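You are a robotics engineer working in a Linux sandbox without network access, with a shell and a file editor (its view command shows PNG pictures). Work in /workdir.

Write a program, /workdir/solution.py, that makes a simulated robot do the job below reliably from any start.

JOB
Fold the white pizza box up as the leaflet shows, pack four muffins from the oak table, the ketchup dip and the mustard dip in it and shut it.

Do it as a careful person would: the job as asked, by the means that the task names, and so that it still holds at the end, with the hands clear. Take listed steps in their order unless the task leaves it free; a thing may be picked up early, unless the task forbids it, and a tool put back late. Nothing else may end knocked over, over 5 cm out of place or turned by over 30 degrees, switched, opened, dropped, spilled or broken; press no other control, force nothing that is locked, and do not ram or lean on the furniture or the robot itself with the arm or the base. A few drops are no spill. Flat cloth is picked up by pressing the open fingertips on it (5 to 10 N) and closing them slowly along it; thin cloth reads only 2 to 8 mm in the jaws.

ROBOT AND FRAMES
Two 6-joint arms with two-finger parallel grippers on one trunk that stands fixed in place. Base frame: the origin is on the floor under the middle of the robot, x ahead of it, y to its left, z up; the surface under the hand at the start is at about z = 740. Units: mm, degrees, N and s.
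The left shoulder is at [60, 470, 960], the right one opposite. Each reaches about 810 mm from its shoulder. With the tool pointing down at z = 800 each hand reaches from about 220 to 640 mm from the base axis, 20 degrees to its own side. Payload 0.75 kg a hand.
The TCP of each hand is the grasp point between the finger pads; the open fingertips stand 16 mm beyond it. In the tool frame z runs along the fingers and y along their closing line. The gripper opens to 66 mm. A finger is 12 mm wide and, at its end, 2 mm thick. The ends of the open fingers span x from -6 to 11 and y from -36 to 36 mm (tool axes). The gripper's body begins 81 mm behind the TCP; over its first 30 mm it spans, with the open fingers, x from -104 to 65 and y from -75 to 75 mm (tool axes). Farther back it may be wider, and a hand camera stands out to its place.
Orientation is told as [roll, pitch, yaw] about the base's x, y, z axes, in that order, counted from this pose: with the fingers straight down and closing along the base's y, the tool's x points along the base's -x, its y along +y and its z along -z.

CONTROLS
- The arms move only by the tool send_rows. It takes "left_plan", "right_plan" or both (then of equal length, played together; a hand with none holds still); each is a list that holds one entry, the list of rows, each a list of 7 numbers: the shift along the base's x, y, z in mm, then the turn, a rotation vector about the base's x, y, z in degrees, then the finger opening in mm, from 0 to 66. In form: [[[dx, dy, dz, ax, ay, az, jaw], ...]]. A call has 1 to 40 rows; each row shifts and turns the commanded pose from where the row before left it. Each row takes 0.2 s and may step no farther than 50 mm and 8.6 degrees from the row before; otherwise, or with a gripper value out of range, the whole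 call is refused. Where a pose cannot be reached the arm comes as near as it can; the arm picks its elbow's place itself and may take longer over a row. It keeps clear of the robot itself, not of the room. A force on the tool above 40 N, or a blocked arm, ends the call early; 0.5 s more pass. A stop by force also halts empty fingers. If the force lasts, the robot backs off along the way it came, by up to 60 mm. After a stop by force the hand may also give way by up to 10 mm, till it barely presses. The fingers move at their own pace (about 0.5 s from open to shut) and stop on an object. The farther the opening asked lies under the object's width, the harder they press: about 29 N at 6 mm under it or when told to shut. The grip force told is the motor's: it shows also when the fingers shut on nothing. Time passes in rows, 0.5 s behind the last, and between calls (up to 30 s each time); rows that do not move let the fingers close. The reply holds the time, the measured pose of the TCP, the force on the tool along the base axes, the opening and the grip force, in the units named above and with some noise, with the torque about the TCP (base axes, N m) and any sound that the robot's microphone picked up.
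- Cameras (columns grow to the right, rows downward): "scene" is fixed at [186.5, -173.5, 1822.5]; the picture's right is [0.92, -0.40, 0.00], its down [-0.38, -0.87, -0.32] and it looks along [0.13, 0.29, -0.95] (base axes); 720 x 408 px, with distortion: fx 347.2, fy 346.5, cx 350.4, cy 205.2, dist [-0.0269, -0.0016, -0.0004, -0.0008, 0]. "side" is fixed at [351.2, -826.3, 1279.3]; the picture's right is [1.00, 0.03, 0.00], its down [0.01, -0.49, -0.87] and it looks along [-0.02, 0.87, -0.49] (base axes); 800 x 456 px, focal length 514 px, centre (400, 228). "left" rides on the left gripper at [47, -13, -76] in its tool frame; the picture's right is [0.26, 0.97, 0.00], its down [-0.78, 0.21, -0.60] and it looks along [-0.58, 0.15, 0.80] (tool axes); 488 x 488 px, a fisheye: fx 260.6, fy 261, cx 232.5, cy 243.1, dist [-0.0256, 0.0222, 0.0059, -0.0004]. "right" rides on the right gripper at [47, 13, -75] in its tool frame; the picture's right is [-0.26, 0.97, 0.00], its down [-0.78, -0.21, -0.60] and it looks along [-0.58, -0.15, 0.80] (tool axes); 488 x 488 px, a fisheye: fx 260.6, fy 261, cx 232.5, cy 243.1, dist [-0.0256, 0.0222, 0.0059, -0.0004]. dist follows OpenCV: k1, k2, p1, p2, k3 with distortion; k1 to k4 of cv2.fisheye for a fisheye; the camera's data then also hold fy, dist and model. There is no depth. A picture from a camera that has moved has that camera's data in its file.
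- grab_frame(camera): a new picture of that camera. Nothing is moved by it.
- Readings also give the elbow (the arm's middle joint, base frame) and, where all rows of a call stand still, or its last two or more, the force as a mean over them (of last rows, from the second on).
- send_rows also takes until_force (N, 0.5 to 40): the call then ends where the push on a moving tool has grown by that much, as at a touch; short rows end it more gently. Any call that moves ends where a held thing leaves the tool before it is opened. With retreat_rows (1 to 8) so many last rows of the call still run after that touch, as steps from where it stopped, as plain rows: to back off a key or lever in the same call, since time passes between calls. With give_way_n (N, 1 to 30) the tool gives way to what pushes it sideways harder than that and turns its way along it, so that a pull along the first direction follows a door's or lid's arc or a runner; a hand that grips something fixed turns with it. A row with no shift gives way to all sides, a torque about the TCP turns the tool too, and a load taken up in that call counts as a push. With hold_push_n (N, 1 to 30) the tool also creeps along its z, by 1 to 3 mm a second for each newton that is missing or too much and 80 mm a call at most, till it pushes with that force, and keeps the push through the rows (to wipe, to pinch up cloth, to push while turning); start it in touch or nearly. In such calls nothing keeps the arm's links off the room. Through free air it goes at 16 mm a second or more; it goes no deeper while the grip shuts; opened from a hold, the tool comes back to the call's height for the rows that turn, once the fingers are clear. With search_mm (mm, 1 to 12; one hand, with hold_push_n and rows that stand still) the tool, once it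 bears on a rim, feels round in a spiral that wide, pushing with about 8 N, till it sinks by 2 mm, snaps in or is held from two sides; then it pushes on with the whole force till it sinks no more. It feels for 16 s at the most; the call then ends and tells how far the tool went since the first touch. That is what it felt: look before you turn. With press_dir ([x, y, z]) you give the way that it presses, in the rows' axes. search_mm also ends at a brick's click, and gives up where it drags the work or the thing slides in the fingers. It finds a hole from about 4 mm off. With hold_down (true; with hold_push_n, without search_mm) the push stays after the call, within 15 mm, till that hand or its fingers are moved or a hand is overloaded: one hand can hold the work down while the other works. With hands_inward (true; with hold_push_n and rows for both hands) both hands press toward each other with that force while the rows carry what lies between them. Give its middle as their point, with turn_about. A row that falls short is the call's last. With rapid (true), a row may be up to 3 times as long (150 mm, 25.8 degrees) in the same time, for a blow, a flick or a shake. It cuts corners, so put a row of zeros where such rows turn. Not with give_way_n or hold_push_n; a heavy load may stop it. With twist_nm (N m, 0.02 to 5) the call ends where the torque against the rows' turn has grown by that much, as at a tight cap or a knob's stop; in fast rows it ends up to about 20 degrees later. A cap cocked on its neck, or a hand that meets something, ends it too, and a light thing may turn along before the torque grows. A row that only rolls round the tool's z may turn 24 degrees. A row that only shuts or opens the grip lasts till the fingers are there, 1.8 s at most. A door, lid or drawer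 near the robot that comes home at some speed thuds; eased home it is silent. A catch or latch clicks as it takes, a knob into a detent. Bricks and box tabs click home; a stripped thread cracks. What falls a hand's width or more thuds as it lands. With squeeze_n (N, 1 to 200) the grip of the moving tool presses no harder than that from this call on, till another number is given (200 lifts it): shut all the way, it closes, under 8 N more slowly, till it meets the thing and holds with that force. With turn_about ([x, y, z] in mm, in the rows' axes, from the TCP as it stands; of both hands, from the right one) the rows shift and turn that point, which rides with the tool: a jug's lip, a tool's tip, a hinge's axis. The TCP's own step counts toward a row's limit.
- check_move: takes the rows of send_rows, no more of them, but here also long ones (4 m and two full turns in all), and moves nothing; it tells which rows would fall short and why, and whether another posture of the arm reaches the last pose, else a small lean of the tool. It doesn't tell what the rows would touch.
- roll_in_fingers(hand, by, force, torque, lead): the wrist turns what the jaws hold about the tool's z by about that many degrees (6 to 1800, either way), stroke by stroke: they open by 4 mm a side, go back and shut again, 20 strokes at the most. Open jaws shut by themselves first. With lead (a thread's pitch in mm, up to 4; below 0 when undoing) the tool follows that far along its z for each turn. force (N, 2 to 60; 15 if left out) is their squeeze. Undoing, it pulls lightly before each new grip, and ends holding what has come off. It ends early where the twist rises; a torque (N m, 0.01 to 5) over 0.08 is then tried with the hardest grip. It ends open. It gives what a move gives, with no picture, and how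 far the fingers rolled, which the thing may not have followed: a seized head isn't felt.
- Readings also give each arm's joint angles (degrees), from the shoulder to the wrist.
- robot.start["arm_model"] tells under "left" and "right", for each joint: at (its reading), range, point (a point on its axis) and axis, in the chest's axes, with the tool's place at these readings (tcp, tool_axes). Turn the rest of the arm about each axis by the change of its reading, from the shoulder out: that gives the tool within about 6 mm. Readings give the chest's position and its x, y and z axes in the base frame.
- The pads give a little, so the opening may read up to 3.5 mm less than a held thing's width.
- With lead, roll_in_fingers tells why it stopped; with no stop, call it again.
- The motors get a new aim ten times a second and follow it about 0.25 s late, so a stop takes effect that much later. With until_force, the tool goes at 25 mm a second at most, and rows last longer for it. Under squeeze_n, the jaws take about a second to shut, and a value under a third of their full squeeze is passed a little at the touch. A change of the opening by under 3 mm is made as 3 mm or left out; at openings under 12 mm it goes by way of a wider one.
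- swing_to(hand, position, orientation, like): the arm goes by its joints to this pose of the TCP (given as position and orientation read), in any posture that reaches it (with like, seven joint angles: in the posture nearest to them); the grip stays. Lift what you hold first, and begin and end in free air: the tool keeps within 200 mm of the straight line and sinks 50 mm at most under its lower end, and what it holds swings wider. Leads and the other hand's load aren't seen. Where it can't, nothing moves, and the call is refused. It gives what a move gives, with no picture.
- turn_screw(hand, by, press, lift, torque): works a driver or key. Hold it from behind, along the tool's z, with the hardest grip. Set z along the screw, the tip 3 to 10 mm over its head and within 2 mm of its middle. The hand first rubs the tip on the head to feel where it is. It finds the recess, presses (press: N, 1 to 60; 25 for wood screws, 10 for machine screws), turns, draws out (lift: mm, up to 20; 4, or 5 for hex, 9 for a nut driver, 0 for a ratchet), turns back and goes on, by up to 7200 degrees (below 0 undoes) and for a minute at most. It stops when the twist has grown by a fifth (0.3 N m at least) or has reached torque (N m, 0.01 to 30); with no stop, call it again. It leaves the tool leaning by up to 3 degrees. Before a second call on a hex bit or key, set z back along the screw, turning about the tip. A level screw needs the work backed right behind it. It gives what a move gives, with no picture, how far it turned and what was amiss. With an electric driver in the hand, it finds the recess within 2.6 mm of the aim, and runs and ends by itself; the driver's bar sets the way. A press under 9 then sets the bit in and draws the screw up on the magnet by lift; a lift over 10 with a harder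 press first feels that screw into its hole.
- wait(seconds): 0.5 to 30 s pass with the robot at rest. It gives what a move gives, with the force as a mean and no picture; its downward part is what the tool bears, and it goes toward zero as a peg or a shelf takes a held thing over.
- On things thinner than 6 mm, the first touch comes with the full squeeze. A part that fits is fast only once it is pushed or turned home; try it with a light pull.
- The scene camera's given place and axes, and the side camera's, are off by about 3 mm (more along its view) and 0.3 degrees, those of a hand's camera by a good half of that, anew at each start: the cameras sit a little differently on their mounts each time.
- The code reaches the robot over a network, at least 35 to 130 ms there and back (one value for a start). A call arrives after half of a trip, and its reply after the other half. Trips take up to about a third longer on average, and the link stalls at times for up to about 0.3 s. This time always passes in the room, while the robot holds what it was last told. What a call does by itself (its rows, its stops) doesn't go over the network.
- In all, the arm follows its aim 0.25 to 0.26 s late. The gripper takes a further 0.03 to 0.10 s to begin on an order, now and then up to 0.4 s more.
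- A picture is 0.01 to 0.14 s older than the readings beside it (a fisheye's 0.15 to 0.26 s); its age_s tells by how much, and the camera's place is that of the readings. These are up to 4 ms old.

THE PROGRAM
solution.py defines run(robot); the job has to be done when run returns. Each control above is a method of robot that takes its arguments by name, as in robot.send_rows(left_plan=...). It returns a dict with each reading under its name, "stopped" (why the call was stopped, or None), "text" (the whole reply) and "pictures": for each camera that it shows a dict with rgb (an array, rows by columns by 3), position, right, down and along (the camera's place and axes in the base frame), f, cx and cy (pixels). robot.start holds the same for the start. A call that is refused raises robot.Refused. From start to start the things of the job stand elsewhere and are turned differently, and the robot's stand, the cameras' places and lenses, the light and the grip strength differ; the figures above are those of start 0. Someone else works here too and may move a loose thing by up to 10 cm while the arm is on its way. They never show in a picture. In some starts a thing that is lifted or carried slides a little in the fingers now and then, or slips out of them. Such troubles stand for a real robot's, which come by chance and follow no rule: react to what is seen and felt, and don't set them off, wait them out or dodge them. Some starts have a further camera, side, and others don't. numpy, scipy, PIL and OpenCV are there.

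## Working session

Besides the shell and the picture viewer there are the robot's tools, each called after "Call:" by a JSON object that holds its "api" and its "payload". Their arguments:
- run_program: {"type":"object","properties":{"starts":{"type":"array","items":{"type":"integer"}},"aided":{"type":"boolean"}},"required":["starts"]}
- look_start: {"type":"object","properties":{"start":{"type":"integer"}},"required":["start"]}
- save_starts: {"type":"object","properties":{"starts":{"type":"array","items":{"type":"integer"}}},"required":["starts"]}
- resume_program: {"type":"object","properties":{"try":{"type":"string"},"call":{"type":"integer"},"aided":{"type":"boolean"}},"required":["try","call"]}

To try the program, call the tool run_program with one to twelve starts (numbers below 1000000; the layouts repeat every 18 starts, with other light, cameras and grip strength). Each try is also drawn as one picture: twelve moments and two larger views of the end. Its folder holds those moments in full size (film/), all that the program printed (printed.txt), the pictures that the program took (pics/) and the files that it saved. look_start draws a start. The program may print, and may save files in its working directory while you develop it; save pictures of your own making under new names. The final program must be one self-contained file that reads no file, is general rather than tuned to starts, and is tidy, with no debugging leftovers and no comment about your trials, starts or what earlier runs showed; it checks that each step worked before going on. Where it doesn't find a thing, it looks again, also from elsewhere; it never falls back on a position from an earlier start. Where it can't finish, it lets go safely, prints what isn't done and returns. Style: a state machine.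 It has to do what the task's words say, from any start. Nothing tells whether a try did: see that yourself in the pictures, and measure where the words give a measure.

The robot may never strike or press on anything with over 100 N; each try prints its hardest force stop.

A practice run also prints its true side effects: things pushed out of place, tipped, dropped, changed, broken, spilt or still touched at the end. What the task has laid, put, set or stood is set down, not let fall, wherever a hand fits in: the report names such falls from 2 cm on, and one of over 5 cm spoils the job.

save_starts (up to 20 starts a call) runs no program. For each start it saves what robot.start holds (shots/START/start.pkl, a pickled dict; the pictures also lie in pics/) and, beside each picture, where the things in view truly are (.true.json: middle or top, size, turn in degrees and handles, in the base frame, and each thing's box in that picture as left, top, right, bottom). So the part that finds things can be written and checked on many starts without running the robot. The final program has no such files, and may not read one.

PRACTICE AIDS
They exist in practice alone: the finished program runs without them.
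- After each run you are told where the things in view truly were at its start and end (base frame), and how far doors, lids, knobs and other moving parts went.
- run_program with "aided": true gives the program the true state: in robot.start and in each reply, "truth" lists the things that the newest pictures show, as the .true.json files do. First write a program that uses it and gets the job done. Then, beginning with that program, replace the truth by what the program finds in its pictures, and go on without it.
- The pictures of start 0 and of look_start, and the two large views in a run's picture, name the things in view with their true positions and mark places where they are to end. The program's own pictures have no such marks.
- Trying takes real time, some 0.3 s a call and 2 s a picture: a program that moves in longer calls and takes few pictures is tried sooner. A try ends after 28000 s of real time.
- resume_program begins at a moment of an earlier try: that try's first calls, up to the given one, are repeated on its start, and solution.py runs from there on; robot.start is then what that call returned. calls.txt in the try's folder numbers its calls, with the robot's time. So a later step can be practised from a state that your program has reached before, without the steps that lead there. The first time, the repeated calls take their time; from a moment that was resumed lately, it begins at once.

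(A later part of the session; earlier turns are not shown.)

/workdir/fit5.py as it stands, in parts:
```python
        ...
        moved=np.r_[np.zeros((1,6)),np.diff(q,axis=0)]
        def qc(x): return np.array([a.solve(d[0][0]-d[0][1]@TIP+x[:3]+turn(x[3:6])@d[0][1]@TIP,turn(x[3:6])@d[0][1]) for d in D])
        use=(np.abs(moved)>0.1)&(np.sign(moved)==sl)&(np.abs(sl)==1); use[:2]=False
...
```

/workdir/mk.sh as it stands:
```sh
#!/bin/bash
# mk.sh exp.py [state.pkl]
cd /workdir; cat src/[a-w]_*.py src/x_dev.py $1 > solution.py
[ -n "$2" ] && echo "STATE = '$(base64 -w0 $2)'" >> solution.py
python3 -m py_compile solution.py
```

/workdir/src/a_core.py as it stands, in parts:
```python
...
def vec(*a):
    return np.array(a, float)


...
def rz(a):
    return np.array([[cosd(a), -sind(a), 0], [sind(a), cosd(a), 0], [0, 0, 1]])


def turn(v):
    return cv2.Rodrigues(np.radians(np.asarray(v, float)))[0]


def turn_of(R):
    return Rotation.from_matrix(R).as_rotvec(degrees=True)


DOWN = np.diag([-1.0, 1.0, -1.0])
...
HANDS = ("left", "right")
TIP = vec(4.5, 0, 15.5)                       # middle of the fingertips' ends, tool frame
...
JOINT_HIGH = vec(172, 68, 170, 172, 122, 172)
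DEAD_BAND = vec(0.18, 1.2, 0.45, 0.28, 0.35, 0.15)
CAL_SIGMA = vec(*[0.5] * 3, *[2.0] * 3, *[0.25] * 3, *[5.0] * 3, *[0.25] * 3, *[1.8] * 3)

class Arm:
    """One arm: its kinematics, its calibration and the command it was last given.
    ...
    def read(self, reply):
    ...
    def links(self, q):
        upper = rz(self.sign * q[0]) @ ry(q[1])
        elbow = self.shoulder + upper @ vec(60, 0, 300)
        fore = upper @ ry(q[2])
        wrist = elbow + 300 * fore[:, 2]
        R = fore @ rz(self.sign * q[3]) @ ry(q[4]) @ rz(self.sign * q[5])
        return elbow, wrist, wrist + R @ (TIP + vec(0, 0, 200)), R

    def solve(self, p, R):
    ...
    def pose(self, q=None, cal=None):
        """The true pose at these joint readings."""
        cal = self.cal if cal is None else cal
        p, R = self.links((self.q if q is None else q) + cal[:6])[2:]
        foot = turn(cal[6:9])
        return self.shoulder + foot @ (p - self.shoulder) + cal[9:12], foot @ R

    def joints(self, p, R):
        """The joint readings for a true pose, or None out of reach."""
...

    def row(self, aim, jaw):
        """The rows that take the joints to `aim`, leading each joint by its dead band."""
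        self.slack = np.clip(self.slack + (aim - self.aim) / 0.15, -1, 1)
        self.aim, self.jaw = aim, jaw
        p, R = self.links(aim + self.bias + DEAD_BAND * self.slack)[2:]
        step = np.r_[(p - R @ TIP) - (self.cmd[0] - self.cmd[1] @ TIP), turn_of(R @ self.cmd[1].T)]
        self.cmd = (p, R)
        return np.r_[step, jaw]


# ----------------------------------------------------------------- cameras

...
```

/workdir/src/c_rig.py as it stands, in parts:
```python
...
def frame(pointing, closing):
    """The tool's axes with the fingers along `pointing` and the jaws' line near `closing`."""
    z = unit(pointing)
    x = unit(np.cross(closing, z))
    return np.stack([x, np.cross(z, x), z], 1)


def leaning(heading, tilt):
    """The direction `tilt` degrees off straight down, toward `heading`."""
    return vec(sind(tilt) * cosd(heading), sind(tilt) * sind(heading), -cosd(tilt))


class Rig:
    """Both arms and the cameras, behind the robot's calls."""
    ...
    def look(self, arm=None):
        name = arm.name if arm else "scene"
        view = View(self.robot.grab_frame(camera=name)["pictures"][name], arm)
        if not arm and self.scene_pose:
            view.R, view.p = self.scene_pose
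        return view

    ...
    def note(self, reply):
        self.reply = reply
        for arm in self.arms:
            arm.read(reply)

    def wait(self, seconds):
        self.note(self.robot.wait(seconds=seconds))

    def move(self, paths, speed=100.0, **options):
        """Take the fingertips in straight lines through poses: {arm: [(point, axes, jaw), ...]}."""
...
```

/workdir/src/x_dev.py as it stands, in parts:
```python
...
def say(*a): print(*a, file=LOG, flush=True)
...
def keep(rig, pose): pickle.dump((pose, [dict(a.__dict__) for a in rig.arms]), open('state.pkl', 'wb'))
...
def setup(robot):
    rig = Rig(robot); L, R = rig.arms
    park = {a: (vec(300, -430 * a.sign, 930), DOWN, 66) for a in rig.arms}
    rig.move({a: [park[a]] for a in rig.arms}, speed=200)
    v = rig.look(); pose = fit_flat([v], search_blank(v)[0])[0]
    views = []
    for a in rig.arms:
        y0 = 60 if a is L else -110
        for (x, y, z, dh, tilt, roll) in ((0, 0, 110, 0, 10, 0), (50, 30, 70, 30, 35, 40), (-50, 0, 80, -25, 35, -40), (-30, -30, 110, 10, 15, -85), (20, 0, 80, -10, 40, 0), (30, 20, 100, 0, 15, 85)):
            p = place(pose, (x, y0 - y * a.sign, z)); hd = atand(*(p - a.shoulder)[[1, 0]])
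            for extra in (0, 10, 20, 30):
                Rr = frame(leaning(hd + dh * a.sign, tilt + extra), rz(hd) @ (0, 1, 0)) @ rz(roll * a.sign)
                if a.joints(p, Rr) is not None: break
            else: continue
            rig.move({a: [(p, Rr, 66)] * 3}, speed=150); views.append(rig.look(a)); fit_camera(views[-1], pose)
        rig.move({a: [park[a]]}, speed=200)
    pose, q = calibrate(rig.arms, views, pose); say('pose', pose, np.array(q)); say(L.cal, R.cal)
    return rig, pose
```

```bash
cd /workdir; cat > fit6.py <<'EOF'
import pickle, sys
exec(open('src/a_core.py').read())
np.set_printoptions(precision=2, suppress=True, linewidth=200)
run='009_start12'
data=pickle.load(open(f'runs/{run}/data.pkl','rb'))
for k,name in enumerate(HANDS[:1]):
    a=Arm.__new__(Arm); a.sign=-1 if k==0 else 1; a.shoulder=vec(60,-470*a.sign,960); a.cal=np.zeros(18)
    for i,d in enumerate(data):
        if i+1<len(data) and data[i+1][0]!='big': continue
        cmd,q,aim,sl,F,p,R=d[3][k]
        qc=a.solve(*cmd)
        print(d[0][:3],q.round(0),'dq',qc-q-DEAD_BAND*sl,'rot',turn_of(cmd[1]@R.T),'dp',(cmd[0]-cmd[1]@(TIP+(0,0,200)))-(p-R@(TIP+(0,0,200))))
EOF
python3 fit6.py; head -c 1500 runs/009_start12/calls.txt
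```

```text
wai [15.  3. 90. -0. 88. 15.] dq [-0.03  0.01 -0.03  0.1  -0.   -0.03] rot [-0.1  0.   0. ] dp [0.1  0.15 0.1 ]
big [  9. -17. 130.   0.  67.   9.] dq [ 0.2   0.85 -0.12 -0.1  -0.01  0.54] rot [ 0.   -0.38  0.34] dp [-1.81  0.22 -0.11]
sma [ 24.   4. 135. -15.  37.   8.] dq [ 0.29  1.03 -0.79 -0.63  0.32  0.91] rot [ 0.22 -0.77 -0.1 ] dp [ 0.09 -2.55  2.01]
sma [ 50.  14. 110.  -0.  52.  21.] dq [ 0.    0.28 -1.18 -0.04  0.42  0.09] rot [0.44 0.44 0.09] dp [ 3.93 -6.57 -2.78]
sma [ 66.   7. 125. -44.  37.  45.] dq [ 0.41  0.48 -0.7   0.14  0.8   0.57] rot [-0.79 -0.49  0.37] dp [-2.24 -0.74  5.01]
sma [ 29.   2. 137.  -3.  40.  55.] dq [-0.33  0.56 -0.76  0.55 -0.01 -0.64] rot [-0.28  0.38  0.21] dp [ 7.26 -1.2  -4.17]
sma [33. 28. 94.  9. 54. 35.] dq [-0.38 -0.17 -1.21  0.39  0.58 -0.57] rot [-0.02  0.29 -0.26] dp [ 5.83 -1.93 -0.74]
sma [ 32.   6. 122. -11.  38. -56.] dq [ 0.67 -0.42  0.24 -2.77 -1.31  3.17] rot [ 0.09 -2.1   0.41] dp [-4.1  -3.16  2.43]
sma [ 43.  17. 110.  -9.  50.  86.] dq [-0.58 -0.42  0.03  0.92 -1.04 -1.24] rot [-1.75 -0.56 -0.09] dp [-0.99  4.53  7.81]
sma [ 28.   4. 139.   4.  24.  -6.] dq [ 0.02  0.42 -0.85 -0.89  0.2   0.72] rot [ 0.92  0.63 -0.29] dp [ 2.74 -2.49 -5.93]
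sma [ 39.  15. 112.  21.  43. -75.] dq [ 0.4  -0.08 -0.22 -1.4  -0.89  0.93] rot [-0.51 -2.18 -0.12] dp [-4.63 -1.12  7.43]
sma [ 55.  10. 123. -13.  30. -60.] dq [ 0.39  0.2   0.15 -4.09 -1.61  4.34] rot [-1.58 -2.57  0.53] dp [-3.49 -0.67  5.79]
sma [ 41.  21. 110. -27.  41. -35.] dq [ 0.59  0.08 -0.25 -2.34  0.07  2.51] rot [-0.42 -2.17  0.26] dp [-3.28 -0.85  6.85]
sma [ 38.   1. 134.  -0.  31.  13.] dq [-0.1   0.34 -0.74  0.06 -0.16  0.15] rot [-0.1  -0.26  0.07] dp [ 1.83 -1.84  0.5 ]
sma [ 50.  14. 124.  23.  27.  24.] dq [-0.61  0.31 -0.87  1.3   0.96 -1.86] rot [-0.13  0.76 -0.14] dp [ 7.52 -2.21 -4.14]
sma [ 43.  -2. 141.  -9.  26. -64.] dq [ 0.6   0.5  -0.13 -3.83 -1.28  4.16] rot [ 1.04 -0.88  0.1 ] dp [-0.64 -1.91 -8.45]
sma [ 10.  13. 118.  19.  39. -40.] dq [ 0.37 -0.25 -1.04 -1.35  0.14  0.94] rot [ 0.7  -0.13 -0.12] dp [ 4.14 -2.85 -2.17]
sma [  32.    5.  127.   29.   39. -102.] dq [ 0.72 -0.57  0.2  -1.33 -2.11  1.41] rot [ 0.66 -1.35  0.35] dp [-0.49 -4.25 -2.43]
sma [ 12.   8. 131.  21.  36. -81.] dq [ 0.74 -0.31 -0.46 -1.8  -0.86  1.99] rot [ 0.94 -1.4   0.1 ] dp [-1.51 -4.53  2.38]
sma [ 31. -10. 159. -81.  21. 128.] dq [-0.37  1.45 -0.56 -1.21 -0.46  1.01] rot [-0.65  0.05  0.05] dp [ 1.42  0.99 -0.39]
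sma [ 31.  10. 121.  22.  37.  20.] dq [-0.55  0.39 -0.96  0.87  0.47 -1.4 ] rot [-0.48  0.57 -0.21] dp [ 8.03  0.3  -1.85]
sma [ 35.   6. 130.  10.  15. -62.] dq [ 0.77 -0.14 -0.34 -5.78 -1.2   6.59] rot [ 0.56 -0.88  0.61] dp [ 0.64 -6.6  -2.68]
sma [ 29.  13. 116.   2.  45. -67.] dq [ 0.77 -0.09 -0.34 -1.72 -1.04  2.28] rot [ 0.71 -0.9   0.48] dp [-0.48 -3.99 -4.37]
sma [ 36.  22. 104. -10.  50.  44.] dq [-0.19  0.02 -0.89  0.93  0.46 -0.75] rot [-0.32  0.33 -0.07] dp [ 6.05 -1.43 -3.14]
1 1.1 s wait
2 4.6 s wait
3 8.2 s send_rows
4 10.4 s send_rows
5 13.9 s wait
6 14.7 s send_rows
7 15.5 s send_rows
8 16.4 s send_rows
9 17.2 s send_rows
10 18.0 s send_rows
11 20.3 s send_rows
12 21.1 s send_rows
13 22.1 s send_rows
14 22.8 s send_rows
15 23.6 s send_rows
16 24.6 s send_rows
17 27.1 s send_rows
18 28.0 s send_rows
19 28.8 s send_rows
20 29.6 s send_rows
21 30.5 s send_rows
22 31.3 s send_rows
23 34.7 s send_rows
24 35.5 s send_rows
25 36.3 s send_rows
26 37.3 s send_rows
27 38.0 s send_rows
28 38.9 s send_rows
29 40.9 s send_rows
30 44.4 s wait
31 45.2 s send_rows
32 46.2 s send_rows
33 46.9 s send_rows
34 47.7 s send_rows
35 48.6 s send_rows
36 52.8 s send_rows
37 53.8 s send_rows
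38 54.6 s send_rows
39 55.4 s send_rows
40 56.5 s send_rows
41 57.4 s send_rows
42 62.0 s send_rows
43 62.8 s send_rows
44 63.7 s send_rows
45 64.7 s send_rows
46 65.4 s send_rows
47 66.2 s send_rows
48 69.6 s send_rows
49 70.4 s send_rows
50 71.5 s send_rows
51 72.3 s send_rows
52 73.0 s send_rows
53 74.1 s send_rows
54 77.3 s send_rows
55 80.9 s wait
56 81.8 s send_rows
57 82.6 s send_rows
58 83.4 s send_rows
59 84.3 s send_rows
60 85.2 s send_rows
61 87.1 s send_rows
62 88.0 s send_rows
63 88.8 s send_rows
64 89.7 s send_rows
65 90.5 s send_rows
66 91.6 s send_rows
67 93.2 s send_rows
68 93.9 s send_rows
69 94.9 s send_rows
70 95.7 s send_rows
71 96.7 s send_rows
72 97.7 s send_rows
73 101.2 s send_rows
74 102.2 s send_rows
75 103.0 s send_rows
76 103.8 s send_rows
77 104.7 s se
```

```bash
cd /workdir; sed -i 's/turn(x\[3:6\])@d\[0\]\[1\]@TIP,turn(x\[3:6\])@d\[0\]\[1\]/d[0][1]@turn(x[3:6])@TIP,d[0][1]@turn(x[3:6])/' fit5.py; python3 fit5.py
```

```text
009_start12 left start move [ 0.02 -0.01  0.03  0.   -0.02  0.02] waits [0.24 0.2  0.44 0.17 0.15 0.19]
  off [-0.42 -0.19  6.66  0.32 -1.14  0.06] band [0.15 0.98 0.49 0.14 0.15 0.18] bias [ 0.   -0.98 -0.31 -0.05 -0.03 -0.  ]
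   big rms [0.14 0.26 0.23 0.33 0.23 0.49] mean signed [ 0.01 -0.07  0.1   0.13 -0.02 -0.05]
   small rms [0.18 0.26 0.18 0.34 0.24 0.38] mean signed [ 0.    0.03 -0.02 -0.06  0.01 -0.02]
sta [ 3.01 89.99] moved [0. 0. 0. 0. 0.] cmd-q [ 0.03 -0.91 -0.14  0.12 -0.15] sl [0. 0. 0. 0. 0.]
wai [ 3.   90.03] moved [ 0.02 -0.01  0.03  0.   -0.02] cmd-q [ 0.01 -0.9  -0.18  0.12 -0.13] sl [0. 0. 0. 0. 0.]
big [-17.33 130.01] moved [ -5.89 -20.33  39.98   0.21 -21.12] cmd-q [-0.04 -1.76  0.21  0.08  0.  ] sl [-1.   -1.    1.    0.09 -1.  ]
big [  5.74 133.12] moved [ 13.    23.07   3.11 -15.07 -29.76] cmd-q [ 0.22 -0.35 -0.8  -0.26  0.24] sl [ 1.  1. -1. -1. -1.]
wai [  5.88 132.91] moved [ 0.14  0.14 -0.2  -0.16 -0.15] cmd-q [ 0.08 -0.49 -0.6  -0.09  0.39] sl [ 1.  1. -1. -1. -1.]
sma [  5.87 132.95] moved [ 0.2  -0.02  0.04 -0.38 -0.06] cmd-q [-0.02 -0.62  0.06  0.21  0.33] sl [ 1.    0.91  0.15 -1.   -1.  ]
sma [  6.21 132.71] moved [-0.43  0.34 -0.24  0.21  0.01] cmd-q [-0.11 -0.26 -0.66 -0.01  0.13] sl [-0.56  1.   -1.   -1.   -1.  ]
sma [  4.46 134.07] moved [ 1.05 -1.75  1.36 -0.1  -0.01] cmd-q [ 0.44 -2.05  0.41 -0.22 -0.  ] sl [ 1. -1.  1. -1. -1.]
sma [  4.09 134.33] moved [-0.03 -0.37  0.26  0.04  0.1 ] cmd-q [ 0.18 -1.85  0.21 -0.11  0.15] sl [ 0.13 -1.    1.   -0.68 -0.51]
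sma [  3.89 134.71] moved [ 0.6  -0.2   0.38 -0.12  0.04] cmd-q [ 0.25 -1.86  0.16 -0.19 -0.  ] sl [ 1.   -1.    1.   -1.   -0.74]
big [ 14.  109.7] moved [ 25.22  10.11 -25.01  15.13  16.34] cmd-q [ 0.37 -0.33 -0.41  0.35 -0.2 ] sl [ 1.  1. -1.  1.  1.]
sma [ 14.37 109.74] moved [ 0.02  0.37  0.03  0.02 -0.94] cmd-q [ 0.19 -0.4   0.35  0.33 -0.47] sl [ 0.52  1.    0.29  1.   -1.  ]
sma [ 14.46 111.55] moved [ 0.59  0.08  1.82  0.01 -2.02] cmd-q [ 0.42 -0.17  0.23  0.1  -0.13] sl [ 1.    1.    1.    0.53 -1.  ]
sma [ 14.46 111.64] moved [ 0.18 -0.    0.09  0.03  0.01] cmd-q [ 0.26 -1.74  0.31  0.06 -0.16] sl [ 1.   -0.18  1.    0.52 -1.  ]
sma [ 13.47 111.84] moved [ 0.   -0.98  0.2   0.08  0.66] cmd-q [ 0.25 -2.28  0.39 -0.02 -0.01] sl [ 1.   -1.    1.    0.53  0.54]
sma [ 13.91 110.25] moved [ 0.33  0.44 -1.59 -0.01  1.47] cmd-q [ 0.3   0.15 -1.05 -0.09  0.35] sl [ 1.    1.   -1.    0.34  1.  ]
big [ 10.42 123.48] moved [ 15.87  -3.49  13.23 -44.6  -15.5 ] cmd-q [ 0.16 -0.16  0.1   0.04  0.04] sl [ 1.  1.  1. -1. -1.]
sma [  8.1  123.64] moved [ 0.46 -2.32  0.16  2.25  1.94] cmd-q [ 0.34 -1.97  0.34 -0.49  0.09] sl [ 1. -1.  1.  1.  1.]
sma [  8.06 123.74] moved [ 0.09 -0.03  0.1   0.05  0.07] cmd-q [ 0.36 -2.08  0.31 -0.47  0.15] sl [ 1. -1.  1.  1.  1.]
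sma [  7.95 122.99] moved [ 0.48 -0.11 -0.74  0.38  0.78] cmd-q [ 0.16 -1.95 -0.34 -0.46 -0.14] sl [ 1. -1. -1.  1.  1.]
sma [  7.39 125.04] moved [-1.3  -0.57  2.05 -1.44 -2.17] cmd-q [ 0.03 -2.05  0.31 -0.53 -0.06] sl [-1. -1.  1. -1. -1.]
sma [  7.39 125.2 ] moved [-0.04  0.    0.16 -0.26 -0.06] cmd-q [ 0.42 -2.07  0.24 -0.34  0.09] sl [ 0.07 -1.    1.   -1.   -0.83]
big [  2.99 134.6 ] moved [-36.9   -4.4    9.4   40.7    4.57] cmd-q [-0.13 -0.14 -0.44  0.17 -0.04] sl [-1.   1.  -0.3  1.   1. ]
sma [  3.01 134.17] moved [-0.13  0.02 -0.43  0.15  0.11] cmd-q [ 0.12 -1.5  -0.3   0.01  0.08] sl [-0.66 -0.01 -0.72  1.    1.  ]
sma [  1.88 134.82] moved [ 0.28 -1.13  0.65  0.12 -0.31] cmd-q [ 0.48 -1.96  0.32 -0.19  0.02] sl [ 1.   -1.    1.    0.87  0.17]
sma [  0.99 136.88] moved [ 0.74 -0.9   2.06 -0.42 -1.54] cmd-q [ 0.28 -1.76  0.31 -0.06 -0.18] sl [ 1.  -1.   1.   0.3 -1. ]
sma [  0.92 136.93] moved [-0.05 -0.06  0.05  0.05  0.15] cmd-q [ 0.19 -1.6  -0.49 -0.06  0.24] sl [ 0.6  -0.94 -0.24  0.38  0.18]
sma [  2.06 136.74] moved [-0.58  1.13 -0.19  0.44 -0.52] cmd-q [ 0.09  0.12 -0.83 -0.47 -0.01] sl [-1.   1.  -1.   0.4 -1. ]
big [28.47 94.83] moved [  3.54  26.42 -41.91  11.84  12.95] cmd-q [ 0.14  0.11 -1.19 -0.08  0.12] sl [ 1.  1. -1.  1.  1.]
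wai [28.67 94.39] moved [ 0.06  0.2  -0.44  0.17  0.12] cmd-q [ 0.08 -0.08 -0.74 -0.25 -0.  ] sl [ 1.  1. -1.  1.  1.]
sma [28.96 94.35] moved [-0.27  0.29 -0.04 -0.09 -0.38] cmd-q [-0.26 -0.23  0.06 -0.1  -0.63] sl [-0.85  1.    0.25  1.   -0.98]
sma [27.34 95.87] moved [ 0.37 -1.62  1.52 -0.13 -0.06] cmd-q [-0.01 -2.75  0.3  -0.16  0.17] sl [ 1.   -1.    1.    0.63  0.32]
sma [27.19 96.01] moved [ 0.04 -0.15  0.14 -0.03  0.15] cmd-q [ 0.07 -2.65  0.16 -0.18  0.1 ] sl [ 1.   -1.    1.    0.52  0.47]
sma [27.21 96.08] moved [ 0.35  0.02  0.06 -0.02 -0.12] cmd-q [ 0.05 -2.77  0.5  -0.16 -0.64] sl [ 1.   -1.    1.    0.55 -1.  ]
sma [28.19 93.81] moved [ 0.08  0.98 -2.27 -0.33  1.42] cmd-q [ 0.06 -0.26 -0.84 -0.38  0.25] sl [ 1.    1.   -1.   -0.83  1.  ]
big [  6.59 122.53] moved [ -0.41 -21.6   28.72 -20.17 -17.13] cmd-q [-0.21 -2.21  0.25 -0.03 -0.33] sl [ 0.85 -1.    1.   -1.   -1.  ]
sma [  4.5  123.96] moved [-0.95 -2.09  1.43  0.33  0.46] cmd-q [-0.36 -1.94  0.07  0.6   0.36] sl [-1. -1.  1.  1.  1.]
sma [  4.43 124.06] moved [-0.07 -0.08  0.1   0.02 -0.04] cmd-q [-0.3  -1.96  0.19  0.51 -0.03] sl [-1.   -1.    1.    0.76  0.15]
sma [  4.39 124.11] moved [ 0.14 -0.04  0.05 -0.07  0.02] cmd-q [ 0.42 -1.97  0.39 -0.14 -0.45] sl [ 1.   -1.    1.   -1.   -0.61]
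sma [  6.37 122.18] moved [ 0.38  1.98 -1.93  0.04  0.66] cmd-q [ 0.17 -0.07 -0.73  0.22  0.16] sl [ 1.    1.   -1.    0.32  1.  ]
009_start12 right start move [ 0.    0.06 -0.17  0.    0.11  0.  ] waits [0.17 0.24 0.45 0.51 0.35 0.36]
  off [ 0.55 -2.11 12.06 -1.31 -0.7   0.13] band [0.18 0.91 0.47 0.16 0.21 0.18] bias [-0.08 -1.   -0.37 -0.05  0.04 -0.  ]
   big rms [0.21 0.3  0.23 0.26 0.29 0.31] mean signed [ 0.02 -0.11  0.03  0.05  0.14  0.11]
   small rms [0.18 0.29 0.24 0.37 0.26 0.52] mean signed [-0.    0.06  0.02 -0.   -0.02 -0.05]
009_start3 left start move [-0.   -0.05  0.15 -0.   -0.1  -0.  ] waits [0.22 0.25 0.52 0.72 0.35 0.56]
  off [-1.76 -0.24 10.98  1.1  -0.89  0.01] band [0.2  0.91 0.44 0.15 0.17 0.18] bias [ 0.02 -1.24 -0.11 -0.01  0.04 -0.  ]
   big rms [0.2  0.25 0.21 0.41 0.17 0.56] mean signed [-0.04 -0.05  0.05  0.13  0.03 -0.04]
   small rms [0.12 0.26 0.21 0.27 0.22 0.32] mean signed [ 0.02  0.    0.01 -0.01  0.   -0.01]
009_start3 right start move [-0.   -0.03  0.07 -0.   -0.05 -0.  ] waits [0.18 0.31 0.42 0.67 0.13 0.68]
  off [ 1.29 -0.78  8.82 -0.71 -0.94  0.15] band [0.14 0.98 0.37 0.15 0.26 0.17] bias [-0.06 -1.13 -0.23  0.06  0.03  0.  ]
   big rms [0.2  0.21 0.15 0.52 0.2  0.47] mean signed [ 0.06 -0.08 -0.01  0.19  0.06  0.13]
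   small rms [0.13 0.22 0.19 0.39 0.26 0.44] mean signed [-0.01  0.04  0.01 -0.04 -0.02 -0.01]
```

```bash
cd /workdir; cat > exp.py <<'EOF'
def run(robot):
    rig = Rig(robot); L, R = rig.arms
    np.set_printoptions(precision=2)
    say(robot.start['left_orientation'], robot.start['right_orientation'], robot.start['left_position'], robot.start['right_position'])
    def rec(kind):
        say(kind, rig.reply['time_s'], 'aim', L.pose(L.aim)[0], 'dp', L.pose()[0] - L.pose(L.aim)[0], 'dq', L.q - L.aim, 'F', L.force)
    Rr = frame(leaning(-50, 20), (0.7, 0.7, 0))
    p = vec(380, 150, 830)
    rig.move({L: [(p, Rr, 30)]}, speed=100); rec('big')
    for k in range(4): rig.wait(0.5); rec('wait')
    for k in range(6): rig.move({L: [(p, Rr, 30)]}); rec('still')
    for k in range(14): p = p + (0, 0, -1); rig.move({L: [(p, Rr, 30)]}); rec('down')
    for k in range(10): p = p + (0, 0, 1); rig.move({L: [(p, Rr, 30)]}); rec('up')
    for k in range(10): p = p + (-2, 0, 0); rig.move({L: [(p, Rr, 30)]}); rec('in')
    for k in range(3):
        p = p + (20, 0, 0); rig.move({L: [(p, Rr, 30)]}, speed=20); rec('out')
        p = p + (-20, 0, 0); rig.move({L: [(p, Rr, 30)]}, speed=20); rec('back')
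EOF
./mk.sh exp.py
```

```text
(no output)
```

Call:
{"api": "run_program", "payload": {"starts": [12]}}

```text
start 12: the program ran to its end; ended at 49 s after 51 calls; force stops 0; side effects: none; picture: runs/010_start12/film.png
truly, at the start (base frame, mm): white pizza box middle [385.0, 121.0, 741.0], turned -164.0 degrees; muffin middle [571.0, 278.0, 756.0], turned 50.0 degrees; white pizza box inside top [385.0, 119.0, 743.0], turned -164.0 degrees; muffin middle [573.0, 392.0, 756.0], turned 145.0 degrees; muffin middle [393.0, 402.0, 756.0], turned 9.0 degrees; muffin middle [299.0, 394.0, 756.0], turned -26.0 degrees; ketchup dip middle [334.0, -292.0, 755.0], turned -6.0 degrees; mustard dip middle [317.0, -419.0, 755.0], turned 23.0 degrees; white pizza box left front ear middle [466.0, 272.0, 741.0], turned to -0.0 degrees (shut 90.0, open 0.0); white pizza box inner wall middle [333.0, 302.0, 741.0], turned to -0.0 degrees (shut 90.0, open 0.0); white pizza box wall top middle [341.0, 272.0, 741.0], turned to -0.0 degrees (shut 90.0, open 0.0); white pizza box right back ear middle [304.0, -30.0, 741.0], turned to 0.0 degrees (shut 90.0, open 0.0); white pizza box front wall middle [350.0, 241.0, 741.0], turned to -0.0 degrees (shut 90.0, open 0.0); white pizza box right side middle [270.0, 87.0, 741.0], turned to 0.0 degrees (shut 90.0, open 0.0); white pizza box back wall middle [420.0, 0.0, 741.0], turned to -0.0 degrees (shut 90.0, open 0.0); white pizza box right lid wing middle [349.0, -149.0, 741.0], turned to 0.0 degrees (shut 90.0, open 0.0)
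truly, at the end (base frame, mm): white pizza box middle [385.0, 121.0, 741.0], turned -164.0 degrees; muffin middle [571.0, 278.0, 756.0], turned 50.0 degrees; white pizza box inside top [385.0, 119.0, 743.0], turned -164.0 degrees; muffin middle [573.0, 392.0, 756.0], turned 145.0 degrees; muffin middle [393.0, 402.0, 756.0], turned 9.0 degrees; muffin middle [299.0, 394.0, 756.0], turned -26.0 degrees; ketchup dip middle [334.0, -292.0, 755.0], turned -6.0 degrees; mustard dip middle [317.0, -419.0, 755.0], turned 23.0 degrees; white pizza box front wall middle [350.0, 241.0, 741.0], turned to -0.0 degrees (shut 90.0, open 0.0); white pizza box right side middle [270.0, 87.0, 741.0], turned to 0.0 degrees (shut 90.0, open 0.0); white pizza box wall top middle [341.0, 272.0, 741.0], turned to -0.0 degrees (shut 90.0, open 0.0); white pizza box right front ear middle [236.0, 205.0, 741.0], turned to -0.0 degrees (shut 90.0, open 0.0); white pizza box left side middle [500.0, 154.0, 741.0], turned to 0.0 degrees (shut 90.0, open 0.0); white pizza box inner wall middle [333.0, 302.0, 741.0], turned to -0.0 degrees (shut 90.0, open 0.0); white pizza box left front ear middle [466.0, 272.0, 741.0], turned to -0.0 degrees (shut 90.0, open 0.0); white pizza box back wall middle [420.0, 0.0, 741.0], turned to -0.0 degrees (shut 90.0, open 0.0)
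truly, parts that move: white pizza box left front ear turns from 90 (shut) to 0 (open) degrees: -0 at the start, -0 to -0 on the way, -0 at the end; white pizza box inner wall turns from 90 (shut) to 0 (open) degrees: -0 at the start, -0 to -0 on the way, -0 at the end; white pizza box wall top turns from 90 (shut) to 0 (open) degrees: -0 at the start, -0 to -0 on the way, -0 at the end; white pizza box right back ear turns from 90 (shut) to 0 (open) degrees: 0 at the start, 0 to 0 on the way, 0 at the end; white pizza box front wall turns from 90 (shut) to 0 (open) degrees: -0 at the start, -0 to -0 on the way, -0 at the end; white pizza box right side turns from 90 (shut) to 0 (open) degrees: 0 at the start, 0 to 0 on the way, 0 at the end; white pizza box back wall turns from 90 (shut) to 0 (open) degrees: -0 at the start, -0 to -0 on the way, -0 at the end; white pizza box right lid wing turns from 90 (shut) to 0 (open) degrees: 0 at the start, 0 to 0 on the way, 0 at the end
```

```bash
cd /workdir; cat runs/010_start12/log.txt
```

```text
[0.2, 0.7, -0.1] [-0.8, 0.4, 0.1] [420.1, 373.8, 1040.7] [289.6, -17.2, 1068.1]
big 4.1 aim [380. 150. 830.] dp [-3.24  1.18 -6.8 ] dq [ 0.15  0.47  0.84  0.28 -1.07 -0.52] F [ 0.9 -0.4  3.9]
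wait 5.1 aim [380. 150. 830.] dp [-3.44  1.28 -7.1 ] dq [ 0.16  0.48  0.91  0.28 -1.14 -0.52] F [0.4 0.7 3.2]
wait 6.2 aim [380. 150. 830.] dp [-3.65  1.4  -7.3 ] dq [ 0.17  0.51  0.88  0.26 -1.05 -0.48] F [0.6 0.5 3.6]
wait 7.3 aim [380. 150. 830.] dp [-3.66  1.39 -7.4 ] dq [ 0.15  0.52  0.88  0.34 -1.05 -0.67] F [0.1 0.9 3.4]
wait 8.3 aim [380. 150. 830.] dp [-3.76  1.39 -7.6 ] dq [ 0.16  0.54  0.91  0.34 -1.1  -0.66] F [-0.7  2.2  3. ]
still 9.1 aim [380. 150. 830.] dp [-3.86  1.49 -7.8 ] dq [ 0.16  0.54  0.95  0.35 -1.14 -0.66] F [-1.3  1.1  2.6]
still 9.8 aim [380. 150. 830.] dp [-3.98  1.51 -7.91] dq [ 0.17  0.58  0.89  0.32 -1.02 -0.62] F [-0.3 -0.5  3.1]
still 10.6 aim [380. 150. 830.] dp [-4.08  1.31 -8.31] dq [ 0.2   0.64  0.89  0.3  -1.08 -0.58] F [-0.2  0.8  2.4]
still 11.4 aim [380. 150. 830.] dp [-4.18  1.31 -8.41] dq [ 0.21  0.64  0.91  0.3  -1.1  -0.57] F [-1.6  2.   2.8]
still 12.1 aim [380. 150. 830.] dp [-4.18  1.31 -8.51] dq [ 0.21  0.65  0.92  0.3  -1.12 -0.57] F [-2.5  2.5  2.7]
still 12.9 aim [380. 150. 830.] dp [-4.18  1.31 -8.61] dq [ 0.21  0.66  0.92  0.3  -1.14 -0.58] F [-2.5  2.1  2.7]
down 13.7 aim [380. 150. 829.] dp [-4.49  1.   -7.71] dq [ 0.24  0.55  0.88  0.4  -0.99 -0.54] F [ 0.  -0.1  3.1]
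down 14.4 aim [380. 150. 828.] dp [-4.68  1.28 -7.2 ] dq [ 0.21  0.41  1.02  0.51 -1.08 -0.76] F [ 2.4 -1.8  3.7]
down 15.2 aim [380. 150. 827.] dp [-4.8   1.7  -7.61] dq [ 0.18  0.45  1.03  0.53 -1.03 -0.8 ] F [-0.6  0.1  3.3]
down 16.0 aim [380. 150. 826.] dp [-5.02  1.92 -6.91] dq [ 0.16  0.36  0.98  0.57 -0.78 -0.94] F [ 2.2 -1.   3.9]
down 16.7 aim [380. 150. 825.] dp [-5.54  2.14 -6.31] dq [ 0.2   0.25  0.99  0.52 -0.58 -0.86] F [ 2.1 -1.3  3.9]
down 17.5 aim [380. 150. 824.] dp [-5.62  2.22 -7.21] dq [ 0.21  0.31  1.14  0.49 -0.9  -0.74] F [ 1.4 -1.5  3.6]
down 18.3 aim [380. 150. 823.] dp [-5.85  2.66 -7.71] dq [ 0.19  0.39  1.09  0.47 -0.72 -0.74] F [0.3 0.7 3.7]
down 19.0 aim [380. 150. 822.] dp [-5.97  2.68 -7.41] dq [ 0.2   0.37  1.01  0.44 -0.53 -0.69] F [-0.7  1.1  4.1]
down 19.8 aim [380. 150. 821.] dp [-5.86  2.89 -7.41] dq [ 0.22  0.36  1.03  0.22 -0.55 -0.48] F [-0.8  0.1  3.9]
down 20.6 aim [380. 150. 820.] dp [-5.33  1.6  -7.11] dq [ 0.25  0.4   0.98  0.47 -0.84 -0.41] F [ 1.8 -0.8  4.6]
down 21.3 aim [380. 150. 819.] dp [-5.33  1.46 -7.  ] dq [ 0.19  0.38  1.03  0.83 -0.95 -0.88] F [ 1.  -1.7  4.5]
down 22.1 aim [380. 150. 818.] dp [-5.55  1.58 -6.21] dq [ 0.2   0.28  0.97  0.78 -0.68 -0.81] F [ 0.8 -1.   3.3]
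down 22.9 aim [380. 150. 817.] dp [-5.55  1.58 -6.61] dq [ 0.18  0.34  0.98  0.88 -0.74 -1.01] F [ 0.6 -2.2  4.5]
down 23.6 aim [380. 150. 816.] dp [-5.65  1.68 -6.41] dq [ 0.18  0.29  1.    0.88 -0.72 -1.02] F [ 0.5 -1.   3.8]
up 24.4 aim [380. 150. 817.] dp [-6.68  2.6  -7.91] dq [ 0.11  0.43  1.04  1.16 -0.5  -0.86] F [ 1.2 -1.7 -1. ]
up 25.2 aim [380. 150. 818.] dp [-7.45  4.44 -8.82] dq [ 0.06  0.47  1.06  0.88 -0.05 -0.92] F [ 1.  -3.1 -5.9]
up 25.9 aim [380. 150. 819.] dp [-7.53  3.44 -5.01] dq [ 0.06 -0.04  1.04  1.26  0.2  -1.24] F [ 0.2 -1.5 -7.3]
up 26.7 aim [380. 150. 820.] dp [-7.77  3.98 -5.51] dq [ 0.03  0.02  1.01  1.24  0.37 -1.24] F [-0.8  0.4 -7.4]
up 27.5 aim [380. 150. 821.] dp [-7.13  3.88 -6.31] dq [ 0.01  0.15  1.    1.15  0.14 -1.28] F [-1.3 -0.8 -4.7]
up 28.2 aim [380. 150. 822.] dp [-5.87  2.86 -5.61] dq [ 0.04  0.21  0.77  0.93  0.09 -1.06] F [-1.3  0.4 -6.3]
up 29.0 aim [380. 150. 823.] dp [-4.55  1.74 -4.21] dq [ 0.02  0.24  0.39  0.9   0.35 -1.04] F [-1.7  0.9 -6.9]
up 29.8 aim [380. 150. 824.] dp [-4.55  1.64 -3.61] dq [ 0.03  0.17  0.35  0.87  0.45 -1.  ] F [ 0.4  0.  -5.7]
up 30.6 aim [380. 150. 825.] dp [-4.47  1.96 -4.11] dq [-0.01  0.25  0.32  0.88  0.51 -1.04] F [ 1.6 -0.5 -5.1]
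up 31.4 aim [380. 150. 826.] dp [-2.72  1.7  -2.61] dq [ 0.01  0.07  0.39  0.28  0.08 -0.14] F [ 4.  -2.9 -4.5]
in 32.1 aim [378. 150. 826.] dp [-2.62  3.3  -2.81] dq [-0.17 -0.06  0.65  0.43 -0.04 -0.44] F [ 7.6 -6.6 -4.1]
in 32.9 aim [376. 150. 826.] dp [-2.65  2.26 -2.6 ] dq [-0.05 -0.09  0.73  0.41 -0.4  -0.6 ] F [ 7.9 -7.2 -3.7]
in 33.7 aim [374. 150. 826.] dp [-1.95  1.46 -2.8 ] dq [-0.07  0.1   0.48  0.55 -0.32 -0.94] F [ 8.1 -7.6 -2.7]
in 34.4 aim [372. 150. 826.] dp [-2.19  2.46 -3.3 ] dq [-0.19  0.07  0.62  0.77 -0.33 -1.15] F [ 7.2 -7.6 -3.7]
in 35.2 aim [370. 150. 826.] dp [-2.07  1.74 -2.8 ] dq [-0.11  0.06  0.55  0.66 -0.35 -0.88] F [ 8.2 -7.2 -3.2]
in 36.0 aim [368. 150. 826.] dp [-1.89  2.26 -3.7 ] dq [-0.19  0.17  0.56  0.71 -0.37 -1.  ] F [ 8.2 -7.4 -4.2]
in 36.7 aim [366. 150. 826.] dp [-1.27  2.84 -4.1 ] dq [-0.33  0.2   0.66  0.92 -0.58 -1.42] F [ 8.6 -6.8 -3.3]
in 37.6 aim [364. 150. 826.] dp [-2.57  2.44 -3.  ] dq [-0.15 -0.03  0.76  0.78 -0.47 -1.12] F [ 8.4 -6.5 -3.7]
in 38.4 aim [362. 150. 826.] dp [-2.67  2.34 -2.9 ] dq [-0.12 -0.05  0.75  0.76 -0.45 -1.08] F [ 8.3 -7.6 -4. ]
in 39.2 aim [360. 150. 826.] dp [-1.77  2.64 -2.5 ] dq [-0.26 -0.04  0.64  0.85 -0.34 -1.28] F [ 7.3 -7.  -3.6]
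out 41.0 aim [380. 150. 826.] dp [-5.8   5.2  -5.41] dq [-0.08 -0.18  1.46  0.57 -0.54 -0.13] F [-7.9  6.8  0.9]
back 42.5 aim [360. 150. 826.] dp [-3.42  4.32 -2.6 ] dq [-0.3  -0.33  1.12  1.03 -0.44 -1.11] F [ 8.1 -7.2 -3.5]
out 44.3 aim [380. 150. 826.] dp [-5.44  4.6  -5.61] dq [-0.15 -0.01  1.2   0.91 -0.33 -0.67] F [-8.3  6.2  1.9]
back 45.9 aim [360. 150. 826.] dp [-2.47  2.34 -2.1 ] dq [-0.11 -0.13  0.69  0.59 -0.32 -0.73] F [ 7.7 -7.3 -2.6]
out 47.6 aim [380. 150. 826.] dp [-5.14  3.14 -4.51] dq [ 0.    0.06  0.76  0.67  0.13 -0.49] F [-8.2  6.1  0.7]
back 49.2 aim [360. 150. 826.] dp [-2.15  2.14 -2.11] dq [ 0.09 -0.01  0.43 -0.34  0.01  0.48] F [ 8.1 -7.3 -2.8]
```

```bash
cd /workdir; cat > fit7.py <<'EOF'
import pickle, sys
exec(open('src/a_core.py').read())
np.set_printoptions(precision=3, suppress=True, linewidth=200)
S=[]
for run in ('009_start12','009_start3'):
    data=pickle.load(open(f'runs/{run}/data.pkl','rb'))
    for k,name in enumerate(HANDS):
        a=Arm.__new__(Arm); a.sign=-1 if k==0 else 1; a.shoulder=vec(60,-470*a.sign,960); a.cal=np.zeros(18)
        D=[d[3][k] for d in data]
        q=np.array([d[1] for d in D]); sl=np.array([d[3] for d in D])
        moved=np.r_[np.zeros((1,6)),np.diff(q,axis=0)]
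        use=(np.abs(moved)>0.15)&(np.sign(moved)==sl)&(np.abs(sl)==1); use[:2]=False
        lev=[]
        for qq in q:
            e,w,p,R=a.links(qq); h=rz(a.sign*qq[0])[:,0]
            lev.append([(w-a.shoulder)@h/400,(w-e)@h/300])
        S.append((a,D,q,sl,use,np.array(lev)))
def res(x):
    out=[]
    for i,(a,D,q,sl,use,lev) in enumerate(S):
        o=x[12+6*i:18+6*i]
        qc=np.array([a.solve(d[0][0]-d[0][1]@TIP+o[:3]+d[0][1]@turn(o[3:6])@TIP,d[0][1]@turn(o[3:6])) for d in D])
        m=x[:6]*sl
        m[:,1]=(x[1]+x[6]*(lev[:,0]-1))*sl[:,1]+x[7]+x[8]*(lev[:,0]-1)
        m[:,2]+=x[9]+x[10]*(lev[:,1]-1)
        m[:,4]+=x[11]
        out.append((qc-q-m)*use)
    return np.concatenate(out)
x=least_squares(lambda x:res(x).ravel(),np.zeros(36),loss='soft_l1',f_scale=.2).x
print(x[:12]); print(x[12:].reshape(4,6)); r=res(x); print(np.sqrt((r**2).sum(0)/(r!=0).sum(0)))
print(np.concatenate([s[5] for s in S]).min(0),np.concatenate([s[5] for s in S]).max(0))
EOF
python3 fit7.py
```

```text
[ 0.169  1.109  0.443  0.15   0.201  0.171  0.649 -1.297 -1.24  -0.312 -0.091  0.012]
[[-0.473 -0.063  6.755  0.33  -1.142  0.034]
 [ 0.043 -2.025 12.152 -1.34  -0.7    0.132]
 [-0.943 -0.606 10.648  1.09  -0.871 -0.   ]
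 [ 1.43  -0.433  8.633 -0.701 -0.948  0.096]]
[0.17  0.18  0.215 0.367 0.245 0.444]
[0.398 0.511] [1.276 1.   ]
```

```bash
cd /workdir; python3 - <<'EOF'
import re
s=open('src/a_core.py').read()
s=s.replace("DEAD_BAND = vec(0.18, 1.2, 0.45, 0.28, 0.35, 0.15)\n","")
old=s[s.index("    def row(self, aim, jaw):"):s.index("# ----------------------------------------------------------------- cameras")]
new='''    def lead(self, q):
        """How far the command must lie ahead of the joints to beat their friction and sag."""
        lever = np.hypot(*(self.links(q)[1] - self.shoulder)[:2]) / 400
        band = vec(0.17, 0.46 + 0.65 * lever, 0.44, 0.15, 0.2, 0.17)
        return band * self.slack + vec(0, -1.27 * lever, -0.3, 0, 0, 0) + self.bias

    def row(self, aim, jaw):
        """The row that takes the joints to `aim`."""
        self.slack = np.clip(self.slack + (aim - self.aim) / 0.15, -1, 1)
        self.bias *= np.exp(-np.abs(aim - self.aim).max() / 15)
        self.aim, self.jaw = aim, jaw
        p, R = self.links(aim + self.lead(aim))[2:]
        step = np.r_[(p - R @ TIP) - (self.cmd[0] - self.cmd[1] @ TIP), turn_of(R @ self.cmd[1].T)]
        self.cmd = (p, R)
        return np.r_[step, jaw]


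'''
s=s.replace(old,new)
open('src/a_core.py','w').write(s)
s=open('src/c_rig.py').read()
s=s.replace('''    def wait(self, seconds):''','''    def swing(self, arm, p, R):
        """Go to a pose given outright, so that the command is known exactly from here on."""
        arm.aim, arm.bias, arm.slack = arm.joints(p, R), np.zeros(6), np.zeros(6)
        p, R = arm.cmd = arm.links(arm.aim + arm.lead(arm.aim))[2:]
        self.note(self.robot.swing_to(hand=arm.name, position=(p - R @ TIP).tolist(),
                                      orientation=Rotation.from_matrix(R @ DOWN).as_euler("xyz", degrees=True).tolist(),
                                      like=np.insert(arm.aim, 2, 0).tolist()))

    def wait(self, seconds):''')
open('src/c_rig.py','w').write(s)
s=open('src/x_dev.py').read()
s=s.replace("    rig.move({a: [park[a]] for a in rig.arms}, speed=200)\n    v = rig.look()","    for a in rig.arms: rig.swing(a, *park[a][:2])\n    v = rig.look()")
s=s.replace("views.append(rig.look(a));","views.append(rig.look(a)); say('err', a.pose()[0] - a.pose(a.aim)[0], a.q - a.aim);")
open('src/x_dev.py','w').write(s)
EOF
cat > exp.py <<'EOF'
def run(robot):
    rig, pose = setup(robot); keep(rig, pose)
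    L, R = rig.arms
    for x in (230, 200, 170, 140, 110):
        for z in (760, 800, 850):
            p0, R0 = L.cmd
            r = robot.check_move(left_plan=[[[float(v) for v in (*(vec(x, 100, z) - p0), 0, 0, 0, 30)]]])
            say(x, z, r['text'][:300])
EOF
./mk.sh exp.py
```

```text
(no output)
```

Call:
{"api": "run_program", "payload": {"starts": [12], "aided": true}}

```text
start 12: the program ran to its end; ended at 68 s after 44 calls; force stops 0; side effects: none; picture: runs/011_start12/film.png
truly, at the start (base frame, mm): white pizza box middle [385.0, 121.0, 741.0], turned -164.0 degrees; muffin middle [571.0, 278.0, 756.0], turned 50.0 degrees; white pizza box inside top [385.0, 119.0, 743.0], turned -164.0 degrees; muffin middle [573.0, 392.0, 756.0], turned 145.0 degrees; muffin middle [393.0, 402.0, 756.0], turned 9.0 degrees; muffin middle [299.0, 394.0, 756.0], turned -26.0 degrees; ketchup dip middle [334.0, -292.0, 755.0], turned -6.0 degrees; mustard dip middle [317.0, -419.0, 755.0], turned 23.0 degrees; white pizza box left front ear middle [466.0, 272.0, 741.0], turned to -0.0 degrees (shut 90.0, open 0.0); white pizza box inner wall middle [333.0, 302.0, 741.0], turned to -0.0 degrees (shut 90.0, open 0.0); white pizza box wall top middle [341.0, 272.0, 741.0], turned to -0.0 degrees (shut 90.0, open 0.0); white pizza box right back ear middle [304.0, -30.0, 741.0], turned to 0.0 degrees (shut 90.0, open 0.0); white pizza box front wall middle [350.0, 241.0, 741.0], turned to -0.0 degrees (shut 90.0, open 0.0); white pizza box right side middle [270.0, 87.0, 741.0], turned to 0.0 degrees (shut 90.0, open 0.0); white pizza box back wall middle [420.0, 0.0, 741.0], turned to -0.0 degrees (shut 90.0, open 0.0); white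 pizza box right lid wing middle [349.0, -149.0, 741.0], turned to 0.0 degrees (shut 90.0, open 0.0)
truly, at the end (base frame, mm): white pizza box middle [385.0, 121.0, 741.0], turned -164.0 degrees; muffin middle [571.0, 278.0, 756.0], turned 50.0 degrees; white pizza box inside top [385.0, 119.0, 743.0], turned -164.0 degrees; muffin middle [573.0, 392.0, 756.0], turned 145.0 degrees; muffin middle [393.0, 402.0, 756.0], turned 9.0 degrees; muffin middle [299.0, 394.0, 756.0], turned -26.0 degrees; ketchup dip middle [334.0, -292.0, 755.0], turned -6.0 degrees; mustard dip middle [317.0, -419.0, 755.0], turned 23.0 degrees; white pizza box inner wall middle [333.0, 302.0, 741.0], turned to -0.0 degrees (shut 90.0, open 0.0); white pizza box wall top middle [341.0, 272.0, 741.0], turned to -0.0 degrees (shut 90.0, open 0.0); white pizza box front wall middle [350.0, 241.0, 741.0], turned to -0.0 degrees (shut 90.0, open 0.0); white pizza box left front ear middle [466.0, 272.0, 741.0], turned to -0.0 degrees (shut 90.0, open 0.0); white pizza box right front ear middle [236.0, 205.0, 741.0], turned to -0.0 degrees (shut 90.0, open 0.0); white pizza box lid flap middle [485.0, -226.0, 741.0], turned to 0.0 degrees (shut 90.0, open 0.0); white pizza box right lid wing middle [349.0, -149.0, 741.0], turned to 0.0 degrees (shut 90.0, open 0.0); white pizza box left side middle [500.0, 154.0, 741.0], turned to 0.0 degrees (shut 90.0, open 0.0)
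truly, parts that move: white pizza box left front ear turns from 90 (shut) to 0 (open) degrees: -0 at the start, -0 to -0 on the way, -0 at the end; white pizza box inner wall turns from 90 (shut) to 0 (open) degrees: -0 at the start, -0 to -0 on the way, -0 at the end; white pizza box wall top turns from 90 (shut) to 0 (open) degrees: -0 at the start, -0 to -0 on the way, -0 at the end; white pizza box right back ear turns from 90 (shut) to 0 (open) degrees: 0 at the start, 0 to 0 on the way, 0 at the end; white pizza box front wall turns from 90 (shut) to 0 (open) degrees: -0 at the start, -0 to -0 on the way, -0 at the end; white pizza box right side turns from 90 (shut) to 0 (open) degrees: 0 at the start, 0 to 0 on the way, 0 at the end; white pizza box back wall turns from 90 (shut) to 0 (open) degrees: -0 at the start, -0 to -0 on the way, -0 at the end; white pizza box right lid wing turns from 90 (shut) to 0 (open) degrees: 0 at the start, 0 to 0 on the way, 0 at the end
```

```bash
cd /workdir; cat runs/011_start12/log.txt; tail -22 runs/011_start12/calls.txt
```

```text
err [ 0.1  0.  -1.1] [-0.   0.2 -0.   0.  -0.  -0. ]
err [ 0.1 -0.6  0.3] [ 0.1 -0.  -0.   0.1 -0.  -0.2]
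err [-0.1  0.8  0.4] [-0.2 -0.2  0.2  0.3 -0.2 -0.4]
err [-0.4  1.4  0.2] [-0.2 -0.1  0.1  0.2  0.3 -0.5]
err [ 1.4  0.4 -0.1] [-0.2  0.1 -0.2  0.6 -0.1 -0.7]
err [-1.2  1.3  0.3] [-0.1 -0.3  0.4  0.2 -0.  -0.3]
err [-2.6 -0.3 -2.6] [ 0.1 -0.1  0.7  0.1 -0.3  0.3]
err [ 0.2  1.6 -0.9] [ 0.2  0.3 -0.5 -0.5  0.1  0.8]
err [-0.9 -1.  -0.8] [ 0.1  0.   0.1 -0.2  0.3  0.1]
err [ 0.6 -1.   0. ] [-0.2 -0.   0.   0.3  0.1 -0.4]
err [ 0.6 -0.5  1.1] [-0.  -0.  -0.3  0.6  0.7 -0.9]
err [ 0.5 -0.4 -0.5] [-0.   0.3 -0.6 -0.2  0.6  0.2]
pose [385.5 121.2  16.3] [1. 1. 1. 1. 1. 1. 1. 1. 1. 1. 1. 1.]
[-0.2  0.2 -0.4  0.9  0.9 -1.9  0.2 -0.   0.   1.4  0.8  1.1 -0.1 -0.1  0.1 -1.4 -0.3  1.7] [ 0.  -0.1 -0.1  0.5 -1.2  3.2  0.1  0.1  0.  -2.3 -2.2 -0.6  0.  -0.2  0.   0.5 -1.4 -1.8]
230 760 every row is in reach
230 800 every row is in reach
230 850 every row is in reach
200 760 left hand would fall short: row 1 (row 1: the arm would meet the robot's body; short by 11.0 mm and 0.0 degrees; no clear posture reaches the last pose from here; it does with the tool turned by [-11.0, 11.0, 0.0] degrees about the base axes)
200 800 every row is in reach
200 850 every row is in reach
170 760 left hand would fall short: row 1 (row 1: the arm would meet the robot's body; short by 75.0 mm and 0.0 degrees; no clear posture reaches the last pose from here)
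170 800 left hand would fall short: row 1 (row 1: the arm would meet the robot's body; short by 52.0 mm and 0.0 degrees; no clear posture reaches the last pose from here)
170 850 every row is in reach
140 760 left hand would fall short: row 1 (row 1: the arm would meet the robot's body; short by 126.0 mm and 0.0 degrees; no clear posture reaches the last pose from here)
140 800 left hand would fall short: row 1 (row 1: the arm would meet the robot's body; short by 112.0 mm and 0.0 degrees; no clear posture reaches the last pose from here)
140 850 every row is in reach
110 760 left hand would fall short: row 1 (row 1: the arm would meet the robot's body; short by 170.0 mm and 0.0 degrees; no clear posture reaches the last pose from here)
110 800 left hand would fall short: row 1 (row 1: the arm would meet the robot's body; short by 115.0 mm and 0.0 degrees; no clear posture reaches the last pose from here)
110 850 every row is in reach
23 54.2 s send_rows
24 54.3 s grab_frame
25 58.7 s send_rows
26 58.7 s grab_frame
27 62.7 s send_rows
28 62.8 s grab_frame
29 65.8 s send_rows
30 66.8 s check_move
31 66.8 s check_move
32 66.9 s check_move
33 67.0 s check_move
34 67.0 s check_move
35 67.1 s check_move
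36 67.1 s check_move
37 67.2 s check_move
38 67.2 s check_move
39 67.3 s check_move
40 67.3 s check_move
41 67.4 s check_move
42 67.5 s check_move
43 67.5 s check_move
44 67.6 s check_move
```

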